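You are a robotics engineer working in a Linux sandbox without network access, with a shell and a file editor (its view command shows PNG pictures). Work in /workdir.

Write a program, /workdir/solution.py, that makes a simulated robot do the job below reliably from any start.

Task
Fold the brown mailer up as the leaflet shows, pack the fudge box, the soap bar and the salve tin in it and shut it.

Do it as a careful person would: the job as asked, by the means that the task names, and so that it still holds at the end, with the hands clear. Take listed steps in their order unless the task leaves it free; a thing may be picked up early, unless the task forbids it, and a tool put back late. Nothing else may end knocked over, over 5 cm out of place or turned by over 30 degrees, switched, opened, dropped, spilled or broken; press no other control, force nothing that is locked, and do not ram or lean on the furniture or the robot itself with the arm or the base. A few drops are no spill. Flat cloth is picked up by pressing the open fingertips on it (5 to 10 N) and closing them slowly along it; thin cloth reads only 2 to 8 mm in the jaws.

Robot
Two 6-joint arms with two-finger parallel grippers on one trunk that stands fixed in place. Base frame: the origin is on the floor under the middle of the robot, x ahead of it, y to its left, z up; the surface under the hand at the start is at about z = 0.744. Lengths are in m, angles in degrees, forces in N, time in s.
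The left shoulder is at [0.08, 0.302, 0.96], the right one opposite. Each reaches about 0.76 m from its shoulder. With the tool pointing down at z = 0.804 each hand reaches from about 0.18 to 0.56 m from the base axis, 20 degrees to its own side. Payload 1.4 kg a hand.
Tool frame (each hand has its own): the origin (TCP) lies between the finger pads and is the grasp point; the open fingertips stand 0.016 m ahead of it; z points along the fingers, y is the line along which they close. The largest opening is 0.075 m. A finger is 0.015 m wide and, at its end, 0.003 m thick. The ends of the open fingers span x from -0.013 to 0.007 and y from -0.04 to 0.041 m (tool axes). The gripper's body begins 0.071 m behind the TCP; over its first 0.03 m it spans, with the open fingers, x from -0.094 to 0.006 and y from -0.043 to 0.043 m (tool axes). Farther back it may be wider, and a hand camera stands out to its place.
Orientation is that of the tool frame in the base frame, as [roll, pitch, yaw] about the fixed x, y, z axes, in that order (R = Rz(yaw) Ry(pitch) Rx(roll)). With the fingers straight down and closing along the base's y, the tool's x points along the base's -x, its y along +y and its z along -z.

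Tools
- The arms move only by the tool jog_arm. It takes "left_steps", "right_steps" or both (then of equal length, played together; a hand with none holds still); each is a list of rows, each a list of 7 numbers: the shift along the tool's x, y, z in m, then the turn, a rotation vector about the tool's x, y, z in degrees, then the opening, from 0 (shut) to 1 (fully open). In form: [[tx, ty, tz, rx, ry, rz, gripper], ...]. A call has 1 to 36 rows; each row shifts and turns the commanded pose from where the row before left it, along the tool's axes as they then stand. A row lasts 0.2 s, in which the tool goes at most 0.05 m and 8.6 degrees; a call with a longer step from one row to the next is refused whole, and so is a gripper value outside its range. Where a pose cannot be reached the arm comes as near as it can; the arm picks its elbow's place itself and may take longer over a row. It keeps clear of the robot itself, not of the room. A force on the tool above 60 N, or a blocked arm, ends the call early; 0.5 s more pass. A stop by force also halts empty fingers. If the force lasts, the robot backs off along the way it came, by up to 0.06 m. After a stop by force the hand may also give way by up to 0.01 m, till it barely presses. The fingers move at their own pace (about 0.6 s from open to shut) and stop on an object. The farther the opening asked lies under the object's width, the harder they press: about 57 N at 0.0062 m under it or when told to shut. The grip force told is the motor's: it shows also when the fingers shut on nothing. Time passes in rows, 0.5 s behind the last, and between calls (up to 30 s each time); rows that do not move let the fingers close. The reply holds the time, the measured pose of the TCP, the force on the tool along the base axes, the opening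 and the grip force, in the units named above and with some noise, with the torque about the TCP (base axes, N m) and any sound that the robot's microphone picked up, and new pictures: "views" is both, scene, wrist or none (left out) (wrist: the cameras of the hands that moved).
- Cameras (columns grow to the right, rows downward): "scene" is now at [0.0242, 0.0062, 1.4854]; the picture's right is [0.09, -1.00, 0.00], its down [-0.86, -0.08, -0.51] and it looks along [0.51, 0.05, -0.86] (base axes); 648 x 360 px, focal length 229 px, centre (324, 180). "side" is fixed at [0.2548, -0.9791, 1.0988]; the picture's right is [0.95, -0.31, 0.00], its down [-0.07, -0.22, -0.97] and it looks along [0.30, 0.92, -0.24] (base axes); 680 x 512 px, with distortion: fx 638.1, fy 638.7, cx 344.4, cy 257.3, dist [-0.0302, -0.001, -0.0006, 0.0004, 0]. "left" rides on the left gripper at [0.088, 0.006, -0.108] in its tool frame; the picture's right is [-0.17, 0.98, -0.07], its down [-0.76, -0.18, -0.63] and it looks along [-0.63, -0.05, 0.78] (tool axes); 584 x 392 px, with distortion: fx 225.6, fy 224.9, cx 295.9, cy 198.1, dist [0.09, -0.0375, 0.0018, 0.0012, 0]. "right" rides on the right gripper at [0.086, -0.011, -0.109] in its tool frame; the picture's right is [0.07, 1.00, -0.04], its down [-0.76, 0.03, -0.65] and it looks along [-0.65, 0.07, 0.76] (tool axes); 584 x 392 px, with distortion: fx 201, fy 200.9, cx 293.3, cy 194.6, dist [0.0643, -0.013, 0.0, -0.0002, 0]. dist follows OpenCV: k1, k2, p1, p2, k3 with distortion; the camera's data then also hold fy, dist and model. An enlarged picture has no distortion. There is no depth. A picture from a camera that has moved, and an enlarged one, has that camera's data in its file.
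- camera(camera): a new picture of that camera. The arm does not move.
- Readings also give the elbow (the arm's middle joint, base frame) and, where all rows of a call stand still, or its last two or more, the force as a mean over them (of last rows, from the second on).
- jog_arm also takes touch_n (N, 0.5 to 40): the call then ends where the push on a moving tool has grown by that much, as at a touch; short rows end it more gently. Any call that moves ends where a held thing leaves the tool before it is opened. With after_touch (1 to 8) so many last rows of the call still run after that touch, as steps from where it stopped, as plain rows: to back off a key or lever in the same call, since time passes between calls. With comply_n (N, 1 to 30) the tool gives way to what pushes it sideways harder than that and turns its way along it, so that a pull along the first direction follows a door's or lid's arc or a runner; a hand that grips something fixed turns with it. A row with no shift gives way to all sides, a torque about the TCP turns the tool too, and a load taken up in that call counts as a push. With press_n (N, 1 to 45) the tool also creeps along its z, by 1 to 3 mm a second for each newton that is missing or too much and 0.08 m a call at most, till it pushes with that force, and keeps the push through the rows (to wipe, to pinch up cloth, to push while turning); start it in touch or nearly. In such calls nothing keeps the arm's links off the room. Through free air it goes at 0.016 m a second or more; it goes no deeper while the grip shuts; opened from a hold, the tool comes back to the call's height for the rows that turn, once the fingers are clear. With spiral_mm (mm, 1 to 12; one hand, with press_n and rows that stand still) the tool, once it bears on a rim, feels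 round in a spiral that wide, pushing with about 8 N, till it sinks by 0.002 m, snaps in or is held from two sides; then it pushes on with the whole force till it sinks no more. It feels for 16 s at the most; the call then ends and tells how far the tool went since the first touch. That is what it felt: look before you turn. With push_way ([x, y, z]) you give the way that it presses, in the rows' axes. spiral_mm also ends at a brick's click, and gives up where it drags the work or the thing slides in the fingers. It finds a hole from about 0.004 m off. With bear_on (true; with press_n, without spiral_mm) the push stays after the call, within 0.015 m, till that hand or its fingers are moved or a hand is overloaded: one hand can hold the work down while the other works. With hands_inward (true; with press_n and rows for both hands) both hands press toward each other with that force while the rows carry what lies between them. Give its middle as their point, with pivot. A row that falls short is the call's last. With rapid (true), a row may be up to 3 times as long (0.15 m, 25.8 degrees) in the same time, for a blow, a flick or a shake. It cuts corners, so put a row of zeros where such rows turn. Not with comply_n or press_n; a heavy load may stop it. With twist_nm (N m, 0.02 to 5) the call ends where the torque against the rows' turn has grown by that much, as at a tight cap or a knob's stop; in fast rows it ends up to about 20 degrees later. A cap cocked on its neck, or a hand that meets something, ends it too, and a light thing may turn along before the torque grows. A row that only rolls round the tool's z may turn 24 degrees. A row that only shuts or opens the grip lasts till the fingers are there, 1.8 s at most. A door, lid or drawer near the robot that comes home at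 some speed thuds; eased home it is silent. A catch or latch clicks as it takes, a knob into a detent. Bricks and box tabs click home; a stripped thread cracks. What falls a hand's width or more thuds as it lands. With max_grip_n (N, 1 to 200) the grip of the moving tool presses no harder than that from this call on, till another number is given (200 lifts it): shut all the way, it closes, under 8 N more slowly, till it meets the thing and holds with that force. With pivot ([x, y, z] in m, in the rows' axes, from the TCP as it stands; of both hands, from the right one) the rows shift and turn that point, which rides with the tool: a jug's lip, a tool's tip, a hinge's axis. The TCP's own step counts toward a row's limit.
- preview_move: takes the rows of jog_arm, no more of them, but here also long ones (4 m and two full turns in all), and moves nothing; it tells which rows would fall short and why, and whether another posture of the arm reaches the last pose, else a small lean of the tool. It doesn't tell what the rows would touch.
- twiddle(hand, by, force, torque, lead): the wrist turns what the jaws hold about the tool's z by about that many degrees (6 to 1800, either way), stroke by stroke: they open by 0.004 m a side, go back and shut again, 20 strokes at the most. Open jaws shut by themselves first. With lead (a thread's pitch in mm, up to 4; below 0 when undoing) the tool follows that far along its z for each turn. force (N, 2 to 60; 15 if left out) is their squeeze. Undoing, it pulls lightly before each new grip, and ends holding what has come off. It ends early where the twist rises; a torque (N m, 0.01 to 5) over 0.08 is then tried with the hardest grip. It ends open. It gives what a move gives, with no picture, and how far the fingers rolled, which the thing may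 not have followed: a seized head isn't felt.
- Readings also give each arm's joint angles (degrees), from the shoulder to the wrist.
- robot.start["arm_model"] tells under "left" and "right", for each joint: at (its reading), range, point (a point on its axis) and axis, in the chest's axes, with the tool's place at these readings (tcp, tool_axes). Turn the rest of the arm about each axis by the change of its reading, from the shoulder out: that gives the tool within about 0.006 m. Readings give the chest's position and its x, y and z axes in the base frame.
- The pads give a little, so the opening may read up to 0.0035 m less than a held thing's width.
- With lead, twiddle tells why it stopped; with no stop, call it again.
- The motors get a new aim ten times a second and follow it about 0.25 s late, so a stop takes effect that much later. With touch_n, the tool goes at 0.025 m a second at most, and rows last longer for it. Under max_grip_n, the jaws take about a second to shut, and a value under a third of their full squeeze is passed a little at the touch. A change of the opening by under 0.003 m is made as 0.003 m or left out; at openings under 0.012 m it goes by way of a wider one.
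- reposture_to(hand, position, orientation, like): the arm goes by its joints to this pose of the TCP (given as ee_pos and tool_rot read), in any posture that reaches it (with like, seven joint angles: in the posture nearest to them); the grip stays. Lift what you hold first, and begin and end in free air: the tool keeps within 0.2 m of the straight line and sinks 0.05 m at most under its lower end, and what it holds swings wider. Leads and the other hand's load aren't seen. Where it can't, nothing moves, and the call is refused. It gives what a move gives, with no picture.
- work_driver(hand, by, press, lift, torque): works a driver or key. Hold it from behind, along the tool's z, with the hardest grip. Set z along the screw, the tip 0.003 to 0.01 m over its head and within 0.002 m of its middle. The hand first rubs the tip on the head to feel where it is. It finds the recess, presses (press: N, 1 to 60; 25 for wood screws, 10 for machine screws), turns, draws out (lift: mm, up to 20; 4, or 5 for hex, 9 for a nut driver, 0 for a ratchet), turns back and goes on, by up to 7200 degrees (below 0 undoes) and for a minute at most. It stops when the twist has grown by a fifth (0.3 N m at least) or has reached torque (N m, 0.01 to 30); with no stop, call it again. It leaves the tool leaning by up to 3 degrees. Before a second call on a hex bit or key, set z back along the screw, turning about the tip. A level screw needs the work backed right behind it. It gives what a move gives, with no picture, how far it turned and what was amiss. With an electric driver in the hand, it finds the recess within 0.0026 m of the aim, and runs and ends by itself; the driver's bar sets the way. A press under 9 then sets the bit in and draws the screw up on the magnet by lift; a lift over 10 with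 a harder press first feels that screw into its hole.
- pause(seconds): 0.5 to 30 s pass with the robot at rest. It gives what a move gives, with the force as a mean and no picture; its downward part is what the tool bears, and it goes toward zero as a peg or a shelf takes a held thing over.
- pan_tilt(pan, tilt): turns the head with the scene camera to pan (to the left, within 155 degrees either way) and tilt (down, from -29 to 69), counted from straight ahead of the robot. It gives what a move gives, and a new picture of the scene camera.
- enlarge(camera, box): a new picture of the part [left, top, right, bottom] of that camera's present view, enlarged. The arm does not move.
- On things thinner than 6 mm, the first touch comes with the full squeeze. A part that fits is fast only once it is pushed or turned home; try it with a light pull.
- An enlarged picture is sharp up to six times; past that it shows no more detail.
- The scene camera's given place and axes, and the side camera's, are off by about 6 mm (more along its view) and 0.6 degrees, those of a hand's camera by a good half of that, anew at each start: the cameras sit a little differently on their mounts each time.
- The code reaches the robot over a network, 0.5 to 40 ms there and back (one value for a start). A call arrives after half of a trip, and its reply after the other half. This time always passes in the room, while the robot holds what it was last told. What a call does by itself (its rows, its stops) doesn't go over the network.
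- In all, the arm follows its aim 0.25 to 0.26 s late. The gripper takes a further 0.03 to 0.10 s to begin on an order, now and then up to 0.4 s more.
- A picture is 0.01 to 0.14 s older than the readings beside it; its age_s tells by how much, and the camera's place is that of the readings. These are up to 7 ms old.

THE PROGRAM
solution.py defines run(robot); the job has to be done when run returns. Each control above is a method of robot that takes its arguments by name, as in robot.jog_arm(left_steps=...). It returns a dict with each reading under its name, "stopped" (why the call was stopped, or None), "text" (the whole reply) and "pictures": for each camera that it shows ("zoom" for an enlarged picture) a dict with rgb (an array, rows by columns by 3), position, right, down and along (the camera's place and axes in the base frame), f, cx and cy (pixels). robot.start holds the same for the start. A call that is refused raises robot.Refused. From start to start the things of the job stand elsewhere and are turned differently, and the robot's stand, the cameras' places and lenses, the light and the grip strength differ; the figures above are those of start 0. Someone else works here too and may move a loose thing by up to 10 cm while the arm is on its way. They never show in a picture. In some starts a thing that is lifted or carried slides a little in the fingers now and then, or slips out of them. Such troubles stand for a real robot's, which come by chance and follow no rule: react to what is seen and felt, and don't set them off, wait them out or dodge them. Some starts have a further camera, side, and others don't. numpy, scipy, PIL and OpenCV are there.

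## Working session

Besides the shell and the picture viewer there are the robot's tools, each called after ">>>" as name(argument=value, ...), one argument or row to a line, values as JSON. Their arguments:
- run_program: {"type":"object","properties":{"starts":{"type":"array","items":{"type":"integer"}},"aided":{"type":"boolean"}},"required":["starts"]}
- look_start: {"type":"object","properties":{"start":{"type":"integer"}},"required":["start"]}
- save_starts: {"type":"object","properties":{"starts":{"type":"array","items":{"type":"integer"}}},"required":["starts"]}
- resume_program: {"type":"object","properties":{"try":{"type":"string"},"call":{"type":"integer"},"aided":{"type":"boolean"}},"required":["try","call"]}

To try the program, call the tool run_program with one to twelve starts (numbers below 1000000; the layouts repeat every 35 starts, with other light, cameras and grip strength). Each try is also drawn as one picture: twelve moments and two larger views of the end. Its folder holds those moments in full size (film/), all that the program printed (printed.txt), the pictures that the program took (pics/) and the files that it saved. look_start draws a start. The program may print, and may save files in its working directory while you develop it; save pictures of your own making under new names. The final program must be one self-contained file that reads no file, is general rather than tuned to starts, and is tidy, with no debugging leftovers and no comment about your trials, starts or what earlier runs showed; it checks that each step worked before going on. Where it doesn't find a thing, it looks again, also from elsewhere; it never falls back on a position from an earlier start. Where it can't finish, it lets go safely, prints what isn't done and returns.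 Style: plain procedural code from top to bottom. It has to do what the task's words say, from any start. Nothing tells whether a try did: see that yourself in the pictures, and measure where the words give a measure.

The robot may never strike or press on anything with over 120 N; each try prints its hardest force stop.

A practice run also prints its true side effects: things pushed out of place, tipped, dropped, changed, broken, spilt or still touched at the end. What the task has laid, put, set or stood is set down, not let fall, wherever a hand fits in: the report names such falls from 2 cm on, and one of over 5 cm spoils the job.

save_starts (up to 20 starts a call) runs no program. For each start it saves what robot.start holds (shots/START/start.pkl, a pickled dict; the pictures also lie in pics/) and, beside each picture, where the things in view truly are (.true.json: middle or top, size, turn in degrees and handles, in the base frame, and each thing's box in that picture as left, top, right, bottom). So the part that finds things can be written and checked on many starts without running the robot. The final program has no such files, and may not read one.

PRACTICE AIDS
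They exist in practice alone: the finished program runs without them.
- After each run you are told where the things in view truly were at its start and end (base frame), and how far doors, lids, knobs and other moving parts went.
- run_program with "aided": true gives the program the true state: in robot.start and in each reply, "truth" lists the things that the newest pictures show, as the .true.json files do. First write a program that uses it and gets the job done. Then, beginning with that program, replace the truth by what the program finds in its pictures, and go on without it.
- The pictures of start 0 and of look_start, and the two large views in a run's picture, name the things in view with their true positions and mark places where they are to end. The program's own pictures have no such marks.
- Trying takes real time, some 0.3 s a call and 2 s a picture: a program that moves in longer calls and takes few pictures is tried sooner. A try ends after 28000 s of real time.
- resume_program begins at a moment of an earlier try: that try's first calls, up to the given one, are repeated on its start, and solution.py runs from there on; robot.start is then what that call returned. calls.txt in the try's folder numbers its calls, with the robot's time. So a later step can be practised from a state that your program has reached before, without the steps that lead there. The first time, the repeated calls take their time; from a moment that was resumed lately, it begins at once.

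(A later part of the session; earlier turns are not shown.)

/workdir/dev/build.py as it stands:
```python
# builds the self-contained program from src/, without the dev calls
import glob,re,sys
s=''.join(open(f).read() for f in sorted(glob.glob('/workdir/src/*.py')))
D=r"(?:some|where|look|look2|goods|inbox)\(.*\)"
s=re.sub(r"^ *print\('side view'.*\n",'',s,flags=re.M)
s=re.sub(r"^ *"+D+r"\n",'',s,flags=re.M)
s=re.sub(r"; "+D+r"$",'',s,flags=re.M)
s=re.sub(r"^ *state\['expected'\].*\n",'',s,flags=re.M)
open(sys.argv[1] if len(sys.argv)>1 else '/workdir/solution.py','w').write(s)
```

>>> run_program(
  starts=[258,246,248,250,251,252,253,259,262,266],
  aided=true,
)

```text
start 258: the program ran to its end; ended at 916 s after 663 calls; force stops 0; side effects: none; picture: runs/196_start258/film.png
truly, at the start (base frame, m): brown mailer middle [0.442, -0.123, 0.749], turned 12.0 degrees; fudge box middle [0.301, 0.318, 0.758], turned 84.0 degrees; brown mailer inside top [0.441, -0.119, 0.75], turned 12.0 degrees; soap bar middle [0.468, 0.259, 0.757], turned -89.0 degrees; salve tin middle [0.555, -0.322, 0.756], turned -10.0 degrees; brown mailer left outer wall middle [0.313, -0.15, 0.749], turned to -0.0 degrees (shut 90.0, open 0.0); brown mailer left back ear middle [0.305, -0.059, 0.749], turned to 0.0 degrees (shut 90.0, open 0.0); brown mailer left wall top middle [0.278, -0.157, 0.749], turned to -0.0 degrees (shut 90.0, open 0.0); brown mailer left lid wing middle [0.296, 0.033, 0.749], turned to 0.0 degrees (shut 90.0, open 0.0); brown mailer tuck flap middle [0.388, 0.139, 0.749], turned to -0.0 degrees (shut 90.0, open 0.0); brown mailer left inner wall middle [0.243, -0.164, 0.749], turned to -0.0 degrees (shut 90.0, open 0.0);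 brown mailer lid middle [0.405, 0.055, 0.749], turned to -0.0 degrees (shut 90.0, open 0.0); brown mailer left front ear middle [0.341, -0.236, 0.749], turned to -0.0 degrees (shut 90.0, open 0.0); brown mailer back wall middle [0.423, -0.033, 0.749], turned to -0.0 degrees (shut 90.0, open 0.0); brown mailer front wall middle [0.46, -0.213, 0.749], turned to 0.0 degrees (shut 90.0, open 0.0); brown mailer right lid wing middle [0.514, 0.077, 0.749], turned to 0.0 degrees (shut 90.0, open 0.0)
truly, at the end (base frame, m): soap bar middle [0.418, -0.056, 0.76], turned -177.0 degrees
truly, parts that move: brown mailer left outer wall turns from 90 (shut) to 0 (open) degrees: -0 at the start, -0 to 90.4 on the way, 89.6 at the end; brown mailer left back ear turns from 90 (shut) to 0 (open) degrees: 0 at the start, -74.2 to 158.1 on the way, 89.5 at the end; brown mailer left wall top turns from 90 (shut) to 0 (open) degrees: -0 at the start, -0 to 98.6 on the way, 94.8 at the end; brown mailer left lid wing turns from 90 (shut) to 0 (open) degrees: 0 at the start, 0 to 160.2 on the way, 92.2 at the end; brown mailer tuck flap turns from 90 (shut) to 0 (open) degrees: -0 at the start, -0 to 115.8 on the way, 88.2 at the end; brown mailer left inner wall turns from 90 (shut) to 0 (open) degrees: -0 at the start, -0 to 110.1 on the way, 85.4 at the end; brown mailer lid turns from 90 (shut) to 0 (open) degrees: -0 at the start, -16.4 to 91.4 on the way, 91.4 at the end; brown mailer left front ear turns from 90 (shut) to 0 (open) degrees: -0 at the start, -75.1 to 157.6 on the way, 89.5 at the end

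start 246: the program ran to its end; ended at 850 s after 619 calls; force stops 0; side effects: none; picture: runs/196_start246/film.png
truly, at the start (base frame, m): brown mailer middle [0.45, 0.048, 0.748], turned -72.0 degrees; fudge box middle [0.423, 0.408, 0.757], turned -104.0 degrees; brown mailer inside top [0.454, 0.05, 0.749], turned -72.0 degrees; soap bar middle [0.419, -0.223, 0.756], turned -16.0 degrees; salve tin middle [0.624, 0.47, 0.757], turned -161.0 degrees; brown mailer left inner wall middle [0.386, 0.24, 0.748], turned to 0.0 degrees (shut 90.0, open 0.0); brown mailer left wall top middle [0.397, 0.207, 0.748], turned to 0.0 degrees (shut 90.0, open 0.0); brown mailer left front ear middle [0.326, 0.135, 0.748], turned to -0.0 degrees (shut 90.0, open 0.0); brown mailer left outer wall middle [0.409, 0.173, 0.748], turned to -0.0 degrees (shut 90.0, open 0.0); brown mailer left back ear middle [0.497, 0.192, 0.748], turned to 0.0 degrees (shut 90.0, open 0.0); brown mailer front wall middle [0.363, 0.02, 0.748], turned to 0.0 degrees (shut 90.0, open 0.0); brown mailer back wall middle [0.537, 0.077, 0.748], turned to -0.0 degrees (shut 90.0, open 0.0); brown mailer left lid wing middle [0.588, 0.211, 0.748], turned to 0.0 degrees (shut 90.0, open 0.0); brown mailer right front ear middle [0.402, -0.095, 0.748], turned to -0.0 degrees (shut 90.0, open 0.0); brown mailer right inner wall middle [0.513, -0.143, 0.748], turned to 0.0 degrees (shut 90.0, open 0.0); brown mailer lid middle [0.622, 0.106, 0.748], turned to -0.0 degrees (shut 90.0, open 0.0)
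truly, at the end (base frame, m): salve tin middle [0.414, -0.009, 0.76], turned -162.0 degrees
truly, parts that move: brown mailer left inner wall turns from 90 (shut) to 0 (open) degrees: 0 at the start, -0.1 to 102.2 on the way, 85.6 at the end; brown mailer left wall top turns from 90 (shut) to 0 (open) degrees: 0 at the start, -0.2 to 98.4 on the way, 93.7 at the end; brown mailer left front ear turns from 90 (shut) to 0 (open) degrees: -0 at the start, -76.1 to 154.9 on the way, 89.5 at the end; brown mailer left outer wall turns from 90 (shut) to 0 (open) degrees: -0 at the start, -0.1 to 90.4 on the way, 89.6 at the end; brown mailer left back ear turns from 90 (shut) to 0 (open) degrees: 0 at the start, -71.6 to 151.1 on the way, 89.5 at the end; brown mailer front wall turns from 90 (shut) to 0 (open) degrees: 0 at the start, -0.1 to 160.7 on the way, 89.2 at the end; brown mailer back wall turns from 90 (shut) to 0 (open) degrees: -0 at the start, -0 to 160.4 on the way, 91.2 at the end; brown mailer left lid wing turns from 90 (shut) to 0 (open) degrees: 0 at the start, 0 to 160 on the way, 92 at the end

start 248: the program ran to its end; ended at 891 s after 655 calls; force stops 0; side effects: none; picture: runs/196_start248/film.png
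truly, at the start (base frame, m): brown mailer middle [0.461, 0.042, 0.746], turned -37.0 degrees; fudge box middle [0.306, 0.292, 0.754], turned -124.0 degrees; brown mailer inside top [0.463, 0.045, 0.748], turned -37.0 degrees; soap bar middle [0.461, -0.218, 0.754], turned 106.0 degrees; salve tin middle [0.421, 0.283, 0.755], turned 140.0 degrees; brown mailer left inner wall middle [0.299, 0.162, 0.746], turned to 0.0 degrees (shut 90.0, open 0.0); brown mailer left wall top middle [0.327, 0.141, 0.746], turned to 0.0 degrees (shut 90.0, open 0.0); brown mailer left back ear middle [0.417, 0.186, 0.746], turned to 0.0 degrees (shut 90.0, open 0.0); brown mailer left outer wall middle [0.356, 0.12, 0.746], turned to -0.0 degrees (shut 90.0, open 0.0); brown mailer left lid wing middle [0.48, 0.254, 0.746], turned to 0.0 degrees (shut 90.0, open 0.0); brown mailer left front ear middle [0.31, 0.042, 0.746], turned to -0.0 degrees (shut 90.0, open 0.0); brown mailer back wall middle [0.516, 0.115, 0.746], turned to -0.0 degrees (shut 90.0, open 0.0); brown mailer lid middle [0.569, 0.187, 0.746], turned to -0.0 degrees (shut 90.0, open 0.0); brown mailer front wall middle [0.406, -0.032, 0.746], turned to 0.0 degrees (shut 90.0, open 0.0); brown mailer tuck flap middle [0.621, 0.257, 0.746], turned to -0.0 degrees (shut 90.0, open 0.0); brown mailer right back ear middle [0.612, 0.042, 0.746], turned to 0.0 degrees (shut 90.0, open 0.0)
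truly, at the end (base frame, m): salve tin middle [0.424, -0.007, 0.758], turned 135.0 degrees
truly, parts that move: brown mailer left inner wall turns from 90 (shut) to 0 (open) degrees: 0 at the start, 0 to 111.2 on the way, 86.2 at the end; brown mailer left wall top turns from 90 (shut) to 0 (open) degrees: 0 at the start, 0 to 98.7 on the way, 93.1 at the end; brown mailer left back ear turns from 90 (shut) to 0 (open) degrees: 0 at the start, -45.6 to 151.6 on the way, 89.5 at the end; brown mailer left outer wall turns from 90 (shut) to 0 (open) degrees: -0 at the start, -0 to 90.4 on the way, 89.6 at the end; brown mailer left lid wing turns from 90 (shut) to 0 (open) degrees: 0 at the start, 0 to 157.7 on the way, 90.7 at the end; brown mailer left front ear turns from 90 (shut) to 0 (open) degrees: -0 at the start, -75.4 to 161.7 on the way, 89.5 at the end; brown mailer back wall turns from 90 (shut) to 0 (open) degrees: -0 at the start, -0 to 154.1 on the way, 91.1 at the end; brown mailer lid turns from 90 (shut) to 0 (open) degrees: -0 at the start, -3.5 to 91.2 on the way, 91.2 at the end

start 250: the program ran to its end; ended at 957 s after 744 calls; force stops 0; side effects: none; picture: runs/196_start250/film.png
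truly, at the start (base frame, m): brown mailer middle [0.406, -0.059, 0.741], turned 144.0 degrees; fudge box middle [0.447, 0.377, 0.75], turned 34.0 degrees; brown mailer inside top [0.404, -0.062, 0.743], turned 144.0 degrees; soap bar middle [0.28, 0.287, 0.75], turned 15.0 degrees; salve tin middle [0.315, -0.46, 0.749], turned 4.0 degrees; brown mailer left lid wing middle [0.39, -0.272, 0.741], turned to 0.0 degrees (shut 90.0, open 0.0); brown mailer left back ear middle [0.452, -0.203, 0.741], turned to 0.0 degrees (shut 90.0, open 0.0); brown mailer back wall middle [0.353, -0.133, 0.741], turned to -0.0 degrees (shut 90.0, open 0.0); brown mailer lid middle [0.3, -0.206, 0.741], turned to -0.0 degrees (shut 90.0, open 0.0); brown mailer right front ear middle [0.36, 0.085, 0.741], turned to -0.0 degrees (shut 90.0, open 0.0); brown mailer left outer wall middle [0.513, -0.135, 0.741], turned to -0.0 degrees (shut 90.0, open 0.0); brown mailer tuck flap middle [0.25, -0.276, 0.741], turned to -0.0 degrees (shut 90.0, open 0.0); brown mailer left wall top middle [0.542, -0.156, 0.741], turned to 0.0 degrees (shut 90.0, open 0.0); brown mailer right inner wall middle [0.242, 0.059, 0.741], turned to 0.0 degrees (shut 90.0, open 0.0); brown mailer right wall top middle [0.271, 0.038, 0.741], turned to 0.0 degrees (shut 90.0, open 0.0); brown mailer right outer wall middle [0.3, 0.017, 0.741], turned to -0.0 degrees (shut 90.0, open 0.0)
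truly, at the end (base frame, m): soap bar middle [0.414, -0.05, 0.753], turned -177.0 degrees
truly, parts that move: brown mailer left lid wing turns from 90 (shut) to 0 (open) degrees: 0 at the start, 0 to 157.4 on the way, 90.4 at the end; brown mailer left back ear turns from 90 (shut) to 0 (open) degrees: 0 at the start, -32.1 to 152.6 on the way, 89.5 at the end; brown mailer back wall turns from 90 (shut) to 0 (open) degrees: -0 at the start, -0 to 150.8 on the way, 90.9 at the end; brown mailer lid turns from 90 (shut) to 0 (open) degrees: -0 at the start, -1.2 to 91.4 on the way, 91.4 at the end; brown mailer right front ear turns from 90 (shut) to 0 (open) degrees: -0 at the start, -75.7 to 163.5 on the way, 89.5 at the end; brown mailer left outer wall turns from 90 (shut) to 0 (open) degrees: -0 at the start, -0 to 90.4 on the way, 89.6 at the end; brown mailer tuck flap turns from 90 (shut) to 0 (open) degrees: -0 at the start, -0.1 to 114.5 on the way, 88.2 at the end; brown mailer left wall top turns from 90 (shut) to 0 (open) degrees: 0 at the start, -0.1 to 94.7 on the way, 93.7 at the end

start 251: the program ran to its end; ended at 967 s after 699 calls; force stops 0; side effects: none; picture: runs/196_start251/film.png
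truly, at the start (base frame, m): brown mailer middle [0.397, 0.009, 0.734], turned -66.0 degrees; fudge box middle [0.573, 0.34, 0.743], turned 180.0 degrees; brown mailer inside top [0.4, 0.011, 0.736], turned -66.0 degrees; soap bar middle [0.447, 0.308, 0.743], turned 122.0 degrees; salve tin middle [0.372, -0.271, 0.742], turned -60.0 degrees; brown mailer left inner wall middle [0.314, 0.194, 0.734], turned to 0.0 degrees (shut 90.0, open 0.0); brown mailer front wall middle [0.313, -0.028, 0.734], turned to 0.0 degrees (shut 90.0, open 0.0); brown mailer left wall top middle [0.328, 0.161, 0.734], turned to 0.0 degrees (shut 90.0, open 0.0); brown mailer left outer wall middle [0.343, 0.129, 0.734], turned to -0.0 degrees (shut 90.0, open 0.0); brown mailer left back ear middle [0.429, 0.157, 0.734], turned to 0.0 degrees (shut 90.0, open 0.0); brown mailer right front ear middle [0.364, -0.138, 0.734], turned to -0.0 degrees (shut 90.0, open 0.0); brown mailer left front ear middle [0.265, 0.083, 0.734], turned to -0.0 degrees (shut 90.0, open 0.0); brown mailer left lid wing middle [0.517, 0.185, 0.734], turned to 0.0 degrees (shut 90.0, open 0.0); brown mailer right outer wall middle [0.45, -0.11, 0.734], turned to -0.0 degrees (shut 90.0, open 0.0); brown mailer right wall top middle [0.465, -0.143, 0.734], turned to 0.0 degrees (shut 90.0, open 0.0); brown mailer back wall middle [0.48, 0.047, 0.734], turned to -0.0 degrees (shut 90.0, open 0.0)
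truly, at the end (base frame, m): soap bar middle [0.419, -0.047, 0.746], turned -177.0 degrees
truly, parts that move: brown mailer left inner wall turns from 90 (shut) to 0 (open) degrees: 0 at the start, 0 to 110.9 on the way, 86 at the end; brown mailer front wall turns from 90 (shut) to 0 (open) degrees: 0 at the start, 0 to 160.3 on the way, 89.3 at the end; brown mailer left wall top turns from 90 (shut) to 0 (open) degrees: 0 at the start, 0 to 98.8 on the way, 93.4 at the end; brown mailer left outer wall turns from 90 (shut) to 0 (open) degrees: -0 at the start, -0 to 90.4 on the way, 89.6 at the end; brown mailer left back ear turns from 90 (shut) to 0 (open) degrees: 0 at the start, -72.6 to 152.7 on the way, 89.5 at the end; brown mailer right front ear turns from 90 (shut) to 0 (open) degrees: -0 at the start, -75.1 to 156.3 on the way, 89.5 at the end; brown mailer left front ear turns from 90 (shut) to 0 (open) degrees: -0 at the start, -75.1 to 158.4 on the way, 89.5 at the end; brown mailer left lid wing turns from 90 (shut) to 0 (open) degrees: 0 at the start, 0 to 159.5 on the way, 91.8 at the end

start 252: the program ran to its end; ended at 945 s after 680 calls; force stops 0; side effects: none; picture: runs/196_start252/film.png
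truly, at the start (base frame, m): brown mailer middle [0.43, -0.096, 0.749], turned 6.0 degrees; fudge box middle [0.646, 0.25, 0.758], turned -128.0 degrees; brown mailer inside top [0.429, -0.092, 0.751], turned 6.0 degrees; soap bar middle [0.499, 0.264, 0.758], turned -7.0 degrees; salve tin middle [0.378, -0.332, 0.757], turned 83.0 degrees; brown mailer left outer wall middle [0.3, -0.11, 0.749], turned to -0.0 degrees (shut 90.0, open 0.0); brown mailer left wall top middle [0.264, -0.114, 0.749], turned to 0.0 degrees (shut 90.0, open 0.0); brown mailer left front ear middle [0.319, -0.199, 0.749], turned to -0.0 degrees (shut 90.0, open 0.0); brown mailer left inner wall middle [0.229, -0.118, 0.749], turned to 0.0 degrees (shut 90.0, open 0.0); brown mailer left back ear middle [0.299, -0.02, 0.749], turned to 0.0 degrees (shut 90.0, open 0.0); brown mailer front wall middle [0.44, -0.186, 0.749], turned to 0.0 degrees (shut 90.0, open 0.0); brown mailer back wall middle [0.42, -0.005, 0.749], turned to -0.0 degrees (shut 90.0, open 0.0); brown mailer left lid wing middle [0.299, 0.073, 0.749], turned to 0.0 degrees (shut 90.0, open 0.0); brown mailer lid middle [0.41, 0.085, 0.749], turned to -0.0 degrees (shut 90.0, open 0.0); brown mailer right front ear middle [0.56, -0.172, 0.749], turned to -0.0 degrees (shut 90.0, open 0.0); brown mailer right outer wall middle [0.56, -0.081, 0.749], turned to -0.0 degrees (shut 90.0, open 0.0)
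truly, at the end (base frame, m): brown mailer middle [0.416, 0.001, 0.749], turned -90.0 degrees; soap bar middle [0.413, -0.055, 0.761], turned 1.0 degrees
truly, parts that move: brown mailer left outer wall turns from 90 (shut) to 0 (open) degrees: -0 at the start, -0 to 90.4 on the way, 89.6 at the end; brown mailer left wall top turns from 90 (shut) to 0 (open) degrees: 0 at the start, 0 to 98.8 on the way, 94.9 at the end; brown mailer left front ear turns from 90 (shut) to 0 (open) degrees: -0 at the start, -75.8 to 156.9 on the way, 89.5 at the end; brown mailer left inner wall turns from 90 (shut) to 0 (open) degrees: 0 at the start, 0 to 103.9 on the way, 85.3 at the end; brown mailer left back ear turns from 90 (shut) to 0 (open) degrees: 0 at the start, -71.5 to 150.1 on the way, 89.5 at the end; brown mailer front wall turns from 90 (shut) to 0 (open) degrees: 0 at the start, 0 to 160.5 on the way, 89.3 at the end; brown mailer back wall turns from 90 (shut) to 0 (open) degrees: -0 at the start, -0 to 160.4 on the way, 91 at the end; brown mailer left lid wing turns from 90 (shut) to 0 (open) degrees: 0 at the start, 0 to 158.8 on the way, 91.2 at the end

start 253: the program ran to its end; ended at 951 s after 723 calls; force stops 0; side effects: none; picture: runs/196_start253/film.png
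truly, at the start (base frame, m): brown mailer middle [0.368, 0.042, 0.74], turned 1.0 degrees; fudge box middle [0.269, 0.498, 0.75], turned 164.0 degrees; brown mailer inside top [0.368, 0.046, 0.742], turned 1.0 degrees; soap bar middle [0.511, 0.309, 0.749], turned 45.0 degrees; salve tin middle [0.492, -0.259, 0.748], turned 139.0 degrees; brown mailer tuck flap middle [0.363, 0.31, 0.74], turned to -0.0 degrees (shut 90.0, open 0.0); brown mailer lid middle [0.364, 0.223, 0.74], turned to -0.0 degrees (shut 90.0, open 0.0); brown mailer left front ear middle [0.248, -0.05, 0.74], turned to -0.0 degrees (shut 90.0, open 0.0); brown mailer left lid wing middle [0.253, 0.222, 0.74], turned to 0.0 degrees (shut 90.0, open 0.0); brown mailer right lid wing middle [0.476, 0.226, 0.74], turned to 0.0 degrees (shut 90.0, open 0.0); brown mailer front wall middle [0.369, -0.049, 0.74], turned to 0.0 degrees (shut 90.0, open 0.0); brown mailer left outer wall middle [0.237, 0.04, 0.74], turned to -0.0 degrees (shut 90.0, open 0.0); brown mailer left wall top middle [0.201, 0.039, 0.74], turned to -0.0 degrees (shut 90.0, open 0.0); brown mailer left inner wall middle [0.166, 0.038, 0.74], turned to -0.0 degrees (shut 90.0, open 0.0); brown mailer back wall middle [0.366, 0.134, 0.74], turned to -0.0 degrees (shut 90.0, open 0.0); brown mailer left back ear middle [0.245, 0.13, 0.74], turned to 0.0 degrees (shut 90.0, open 0.0)
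truly, at the end (base frame, m): soap bar middle [0.404, -0.064, 0.752], turned 0.0 degrees
truly, parts that move: brown mailer tuck flap turns from 90 (shut) to 0 (open) degrees: -0 at the start, -0 to 115.9 on the way, 88.5 at the end; brown mailer lid turns from 90 (shut) to 0 (open) degrees: -0 at the start, -15.8 to 91.1 on the way, 91.1 at the end; brown mailer left front ear turns from 90 (shut) to 0 (open) degrees: -0 at the start, -74.7 to 154.3 on the way, 90 at the end; brown mailer left lid wing turns from 90 (shut) to 0 (open) degrees: 0 at the start, 0 to 159.2 on the way, 91.5 at the end; brown mailer right lid wing turns from 90 (shut) to 0 (open) degrees: 0 at the start, 0 to 158.6 on the way, 91.1 at the end; brown mailer front wall turns from 90 (shut) to 0 (open) degrees: 0 at the start, 0 to 160.2 on the way, 89.2 at the end; brown mailer left outer wall turns from 90 (shut) to 0 (open) degrees: -0 at the start, -0 to 90.4 on the way, 89.6 at the end; brown mailer left wall top turns from 90 (shut) to 0 (open) degrees: -0 at the start, -0 to 94.2 on the way, 93.1 at the end

start 259: the program ran to its end; ended at 924 s after 684 calls; force stops 0; side effects: none; picture: runs/196_start259/film.png
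truly, at the start (base frame, m): brown mailer middle [0.372, 0.011, 0.747], turned -43.0 degrees; fudge box middle [0.382, 0.267, 0.756], turned -124.0 degrees; brown mailer inside top [0.374, 0.013, 0.748], turned -43.0 degrees; soap bar middle [0.337, 0.542, 0.755], turned 157.0 degrees; salve tin middle [0.351, -0.257, 0.755], turned -55.0 degrees; brown mailer left inner wall middle [0.224, 0.148, 0.747], turned to 0.0 degrees (shut 90.0, open 0.0); brown mailer left wall top middle [0.25, 0.124, 0.747], turned to -0.0 degrees (shut 90.0, open 0.0); brown mailer left back ear middle [0.344, 0.159, 0.747], turned to 0.0 degrees (shut 90.0, open 0.0); brown mailer left outer wall middle [0.276, 0.1, 0.747], turned to -0.0 degrees (shut 90.0, open 0.0); brown mailer left lid wing middle [0.414, 0.219, 0.747], turned to 0.0 degrees (shut 90.0, open 0.0); brown mailer left front ear middle [0.222, 0.027, 0.747], turned to -0.0 degrees (shut 90.0, open 0.0); brown mailer back wall middle [0.434, 0.078, 0.747], turned to -0.0 degrees (shut 90.0, open 0.0); brown mailer right front ear middle [0.399, -0.138, 0.747], turned to -0.0 degrees (shut 90.0, open 0.0); brown mailer lid middle [0.495, 0.143, 0.747], turned to -0.0 degrees (shut 90.0, open 0.0); brown mailer front wall middle [0.31, -0.056, 0.747], turned to 0.0 degrees (shut 90.0, open 0.0); brown mailer tuck flap middle [0.554, 0.206, 0.747], turned to -0.0 degrees (shut 90.0, open 0.0)
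truly, at the end (base frame, m): soap bar middle [0.396, -0.063, 0.758], turned 179.0 degrees; salve tin middle [0.389, -0.008, 0.758], turned -114.0 degrees
truly, parts that move: brown mailer left inner wall turns from 90 (shut) to 0 (open) degrees: 0 at the start, 0 to 121.6 on the way, 85.3 at the end; brown mailer left wall top turns from 90 (shut) to 0 (open) degrees: -0 at the start, -0 to 95 on the way, 94.9 at the end; brown mailer left back ear turns from 90 (shut) to 0 (open) degrees: 0 at the start, -70.9 to 151.7 on the way, 89.5 at the end; brown mailer left outer wall turns from 90 (shut) to 0 (open) degrees: -0 at the start, -0 to 90.4 on the way, 89.6 at the end; brown mailer left lid wing turns from 90 (shut) to 0 (open) degrees: 0 at the start, -0.1 to 160.5 on the way, 92.2 at the end; brown mailer left front ear turns from 90 (shut) to 0 (open) degrees: -0 at the start, -75.1 to 155.2 on the way, 89.5 at the end; brown mailer back wall turns from 90 (shut) to 0 (open) degrees: -0 at the start, -0 to 160.1 on the way, 91 at the end; brown mailer right front ear turns from 90 (shut) to 0 (open) degrees: -0 at the start, -75.1 to 156.1 on the way, 89.5 at the end

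start 262: the program ran to its end; ended at 1032 s after 756 calls; force stops 0; side effects: none; picture: runs/196_start262/film.png
truly, at the start (base frame, m): brown mailer middle [0.471, 0.052, 0.734], turned 28.0 degrees; fudge box middle [0.383, -0.356, 0.743], turned 105.0 degrees; brown mailer inside top [0.469, 0.055, 0.736], turned 28.0 degrees; soap bar middle [0.279, 0.362, 0.743], turned 143.0 degrees; salve tin middle [0.482, 0.369, 0.742], turned 43.0 degrees; brown mailer tuck flap middle [0.346, 0.289, 0.734], turned to -0.0 degrees (shut 90.0, open 0.0); brown mailer lid middle [0.386, 0.212, 0.734], turned to -0.0 degrees (shut 90.0, open 0.0); brown mailer left lid wing middle [0.288, 0.161, 0.734], turned to 0.0 degrees (shut 90.0, open 0.0); brown mailer left inner wall middle [0.292, -0.042, 0.734], turned to 0.0 degrees (shut 90.0, open 0.0); brown mailer back wall middle [0.428, 0.133, 0.734], turned to -0.0 degrees (shut 90.0, open 0.0); brown mailer left back ear middle [0.321, 0.075, 0.734], turned to 0.0 degrees (shut 90.0, open 0.0); brown mailer left wall top middle [0.323, -0.026, 0.734], turned to 0.0 degrees (shut 90.0, open 0.0); brown mailer right lid wing middle [0.484, 0.265, 0.734], turned to 0.0 degrees (shut 90.0, open 0.0); brown mailer left outer wall middle [0.355, -0.009, 0.734], turned to -0.0 degrees (shut 90.0, open 0.0); brown mailer left front ear middle [0.405, -0.084, 0.734], turned to -0.0 degrees (shut 90.0, open 0.0); brown mailer right back ear middle [0.536, 0.188, 0.734], turned to 0.0 degrees (shut 90.0, open 0.0)
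truly, at the end (base frame, m): salve tin middle [0.425, 0.003, 0.745], turned 40.0 degrees
truly, parts that move: brown mailer tuck flap turns from 90 (shut) to 0 (open) degrees: -0 at the start, -0 to 118.2 on the way, 88.4 at the end; brown mailer lid turns from 90 (shut) to 0 (open) degrees: -0 at the start, -1.5 to 91.2 on the way, 91.2 at the end; brown mailer left lid wing turns from 90 (shut) to 0 (open) degrees: 0 at the start, 0 to 158.6 on the way, 91.3 at the end; brown mailer left inner wall turns from 90 (shut) to 0 (open) degrees: 0 at the start, -0.4 to 108.3 on the way, 85.2 at the end; brown mailer back wall turns from 90 (shut) to 0 (open) degrees: -0 at the start, -0 to 154.3 on the way, 91.1 at the end; brown mailer left back ear turns from 90 (shut) to 0 (open) degrees: 0 at the start, -47.2 to 149.9 on the way, 89.5 at the end; brown mailer left wall top turns from 90 (shut) to 0 (open) degrees: 0 at the start, -0.6 to 98.2 on the way, 94.1 at the end; brown mailer right lid wing turns from 90 (shut) to 0 (open) degrees: 0 at the start, 0 to 157 on the way, 90.3 at the end

start 266: the program ran to its end; ended at 958 s after 723 calls; force stops 0; side effects: none; picture: runs/196_start266/film.png
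truly, at the start (base frame, m): brown mailer middle [0.35, 0.004, 0.747], turned -20.0 degrees; fudge box middle [0.211, 0.454, 0.755], turned 101.0 degrees; brown mailer inside top [0.352, 0.008, 0.748], turned -20.0 degrees; soap bar middle [0.352, 0.498, 0.756], turned 28.0 degrees; salve tin middle [0.279, -0.23, 0.755], turned -153.0 degrees; brown mailer left front ear middle [0.205, -0.038, 0.747], turned to -0.0 degrees (shut 90.0, open 0.0); brown mailer left outer wall middle [0.228, 0.05, 0.747], turned to -0.0 degrees (shut 90.0, open 0.0); brown mailer front wall middle [0.319, -0.081, 0.747], turned to 0.0 degrees (shut 90.0, open 0.0); brown mailer left wall top middle [0.194, 0.063, 0.747], turned to -0.0 degrees (shut 90.0, open 0.0); brown mailer left lid wing middle [0.31, 0.214, 0.747], turned to 0.0 degrees (shut 90.0, open 0.0); brown mailer left inner wall middle [0.161, 0.075, 0.747], turned to -0.0 degrees (shut 90.0, open 0.0); brown mailer left back ear middle [0.268, 0.131, 0.747], turned to 0.0 degrees (shut 90.0, open 0.0); brown mailer back wall middle [0.382, 0.09, 0.747], turned to -0.0 degrees (shut 90.0, open 0.0); brown mailer tuck flap middle [0.444, 0.255, 0.747], turned to -0.0 degrees (shut 90.0, open 0.0); brown mailer right front ear middle [0.433, -0.122, 0.747], turned to -0.0 degrees (shut 90.0, open 0.0); brown mailer lid middle [0.414, 0.174, 0.747], turned to -0.0 degrees (shut 90.0, open 0.0)
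truly, at the end (base frame, m): brown mailer middle [0.411, 0.007, 0.747], turned -88.0 degrees; soap bar middle [0.416, -0.047, 0.759], turned 2.0 degrees
truly, parts that move: brown mailer left front ear turns from 90 (shut) to 0 (open) degrees: -0 at the start, -77.3 to 153.8 on the way, 89.5 at the end; brown mailer left outer wall turns from 90 (shut) to 0 (open) degrees: -0 at the start, -0 to 90.4 on the way, 89.6 at the end; brown mailer front wall turns from 90 (shut) to 0 (open) degrees: 0 at the start, 0 to 160.9 on the way, 89.2 at the end; brown mailer left wall top turns from 90 (shut) to 0 (open) degrees: -0 at the start, -0 to 98.5 on the way, 93.6 at the end; brown mailer left lid wing turns from 90 (shut) to 0 (open) degrees: 0 at the start, 0 to 160.5 on the way, 92.2 at the end; brown mailer left inner wall turns from 90 (shut) to 0 (open) degrees: -0 at the start, -0 to 109.5 on the way, 85.8 at the end; brown mailer left back ear turns from 90 (shut) to 0 (open) degrees: 0 at the start, -73.7 to 151.5 on the way, 89.5 at the end; brown mailer back wall turns from 90 (shut) to 0 (open) degrees: -0 at the start, -0 to 161 on the way, 91.2 at the end
```

```bash
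cd /workdir && cp best.py solution.py; for d in runs/196_*; do echo "== $d"; sed -n '/SAVED wings/,$p' $d/log.txt | python3 -c "
import sys,re
o=[]
for l in sys.stdin:
    if 'landed' in l or 'FAILED' in l or 'NOTE' in l: o.append(l.strip()[:60]+' |')
    elif l.startswith('shut_lid'): o.append(re.search(r'moved \S+',l).group(0)+' |')
    elif 'box [' in l: o.append(l.split('box')[1].strip().replace(' ','')[1:13]+' |')
    elif re.match(r'\s+\w+=',l): o.append(' '.join(sorted(w for w in l.split() if w.split('=')[0] in('l','lw','t'))))
print(' '.join(o))"; done
```

```text
== runs/196_start246
566 landed left at [-92.8  -1.2  66.1] err [-2.8 -1.2 -2.4]  | l=4 lw=92 t=112 0.412,-0.011 | moved 0,-1,-0.3 | l=65 lw=92 t=121 0.412,-0.011 | l=65 lw=92 t=103 0.412,-0.011 | l=66 lw=92 t=103 0.412,-0.011 | l=91 lw=92 t=88 0.412,-0.011 | l=91 lw=92 t=88 0.412,-0.011 | moved 0,0,0.5 | l=91 t=88 l=91 t=88
== runs/196_start248
602 landed left at [-91.   -0.5  65.9] err [-1.  -0.5 -2.6]  | l=7 lw=91 t=113 0.424,-0.005 | moved 1,0,0.0 | l=72 lw=91 t=112 0.424,-0.005 | l=68 lw=91 t=103 0.424,-0.005 | l=70 lw=91 t=103 0.423,-0.005 | l=91 lw=91 t=88 0.421,-0.006 | l=91 lw=91 t=88 0.421,-0.006 | moved 1,-2,0.3 | l=91 t=88 l=91 t=88
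== runs/196_start250
685 landed left at [-91.2  -0.2  63.9] err [-1.2 -0.2 -4.6]  | l=7 lw=90 t=114 0.409,0.006, | moved 1,0,0.0 | l=71 lw=90 t=110 0.409,0.006, | l=69 lw=90 t=103 0.409,0.006, | l=72 lw=90 t=102 0.407,0.005, | l=91 lw=90 t=88 0.403,0.004, | l=91 lw=90 t=88 0.403,0.004, | moved 1,-5,1.3 | l=91 t=88 l=91 t=88
== runs/196_start251
646 landed left at [-90.6  -0.7  66.2] err [-0.6 -0.7 -2.3]  | l=8 lw=92 t=110 0.416,0.008, | moved 0,0,0.2 | l=71 lw=92 t=111 0.416,0.008, | l=67 lw=92 t=102 0.416,0.008, | l=68 lw=92 t=102 0.416,0.008, | l=91 lw=92 t=88 0.411,0.007, | l=91 lw=92 t=88 0.411,0.007, | moved 0,-4,1.0 | l=91 t=88 l=91 t=88
== runs/196_start252
627 landed left at [-88.9  -0.9  61.6] err [ 1.1 -0.9 -6.9]  | l=8 lw=91 t=115 0.416,0.001, | moved -0,-1,0.0 | l=68 lw=101 t=115 0.416,0.001, | l=67 lw=101 t=102 0.416,0.001, | l=67 lw=91 t=102 0.416,0.001, | l=91 lw=91 t=88 0.416,0.001, | l=91 lw=91 t=88 0.416,0.001, | moved 0,1,0.0 | l=91 t=88 l=91 t=88
== runs/196_start253
670 landed left at [-92.9   1.1  66.1] err [-2.9  1.1 -2.4]  | l=8 lw=92 t=114 0.403,-0.01, | moved 0,0,0.5 | l=73 lw=92 t=114 0.403,-0.01, | l=70 lw=92 t=100 0.403,-0.01, | l=70 lw=92 t=100 0.403,-0.009 | l=90 lw=92 t=90 0.402,-0.009 | l=91 lw=92 t=88 0.402,-0.009 | moved 0,-2,-0.0 | l=91 t=88 l=91 t=88
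== runs/196_start258
611 landed left at [-89.7   0.3  63.7] err [ 0.3  0.3 -4.8]  | l=8 lw=92 t=110 0.411,0.001, | moved 0,-1,-0.2 | l=65 lw=98 t=115 0.411,0.001, | l=70 lw=101 t=103 0.411,0.001, | l=70 lw=92 t=103 0.411,0.001, | l=91 lw=92 t=88 0.411,0.001, | l=91 lw=92 t=88 0.411,0.001, | moved -0,0,0.2 | l=91 t=88 l=91 t=88
== runs/196_start259
631 landed left at [-87.5   0.1  61.7] err [ 2.5  0.1 -6.8]  | l=7 lw=92 t=111 0.388,-0.01, | moved -1,0,-0.2 | l=70 lw=102 t=113 0.388,-0.01, | l=69 lw=101 t=103 0.388,-0.01, | l=69 lw=92 t=102 0.388,-0.01, | l=91 lw=92 t=89 0.385,-0.009 | l=91 lw=92 t=88 0.385,-0.009 | moved 0,-3,1.2 | l=91 t=88 l=91 t=88
== runs/196_start262
703 landed left at [-89.7   0.7  62.6] err [ 0.3  0.7 -5.9]  | l=5 lw=91 t=118 0.42,0.006,0 | moved -1,-1,0.2 | l=66 lw=99 t=115 0.421,0.006, | l=69 lw=101 t=104 0.421,0.006, | l=72 lw=91 t=103 0.419,0.006, | l=91 lw=91 t=88 0.417,0.005, | l=91 lw=91 t=88 0.417,0.005, | moved -0,-2,0.2 | l=91 t=88 l=91 t=88
== runs/196_start266
670 landed left at [-92.7  -1.1  65. ] err [-2.7 -1.1 -3.5]  | l=8 lw=92 t=117 0.414,0.005, | moved 0,-0,0.0 | l=73 lw=92 t=112 0.414,0.005, | l=74 lw=92 t=99 0.414,0.005, | l=74 lw=92 t=100 0.414,0.005, | l=91 lw=92 t=88 0.411,0.007, | l=91 lw=92 t=88 0.411,0.007, | moved -1,-3,1.3 | l=91 t=88 l=91 t=88
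```

```bash
cd /workdir && python3 dev/build.py && cp solution.py hist/197.py && diff best.py solution.py; python3 -m py_compile solution.py && grep -c -i "truth\|look2\|pickle\|DEV\[" solution.py; md5sum solution.py
```

```text
1900,1901c1900,1902
<     work(hand, [pressing(a, 60, 3) for a in range(70, 91, 2)])
<     let_go(OTHER[hand])
---
>     work(hand, [pressing(a, 60, 3) for a in (70, 72)])
>     let_go(OTHER[hand])    # its fingertips can bend the wing inward, which would then come down on the goods
>     move({hand: [pressing(a, 60, 3) for a in range(74, 91, 2)]})
0
f6c819f88bce89c97c93e52109a16973  solution.py
```

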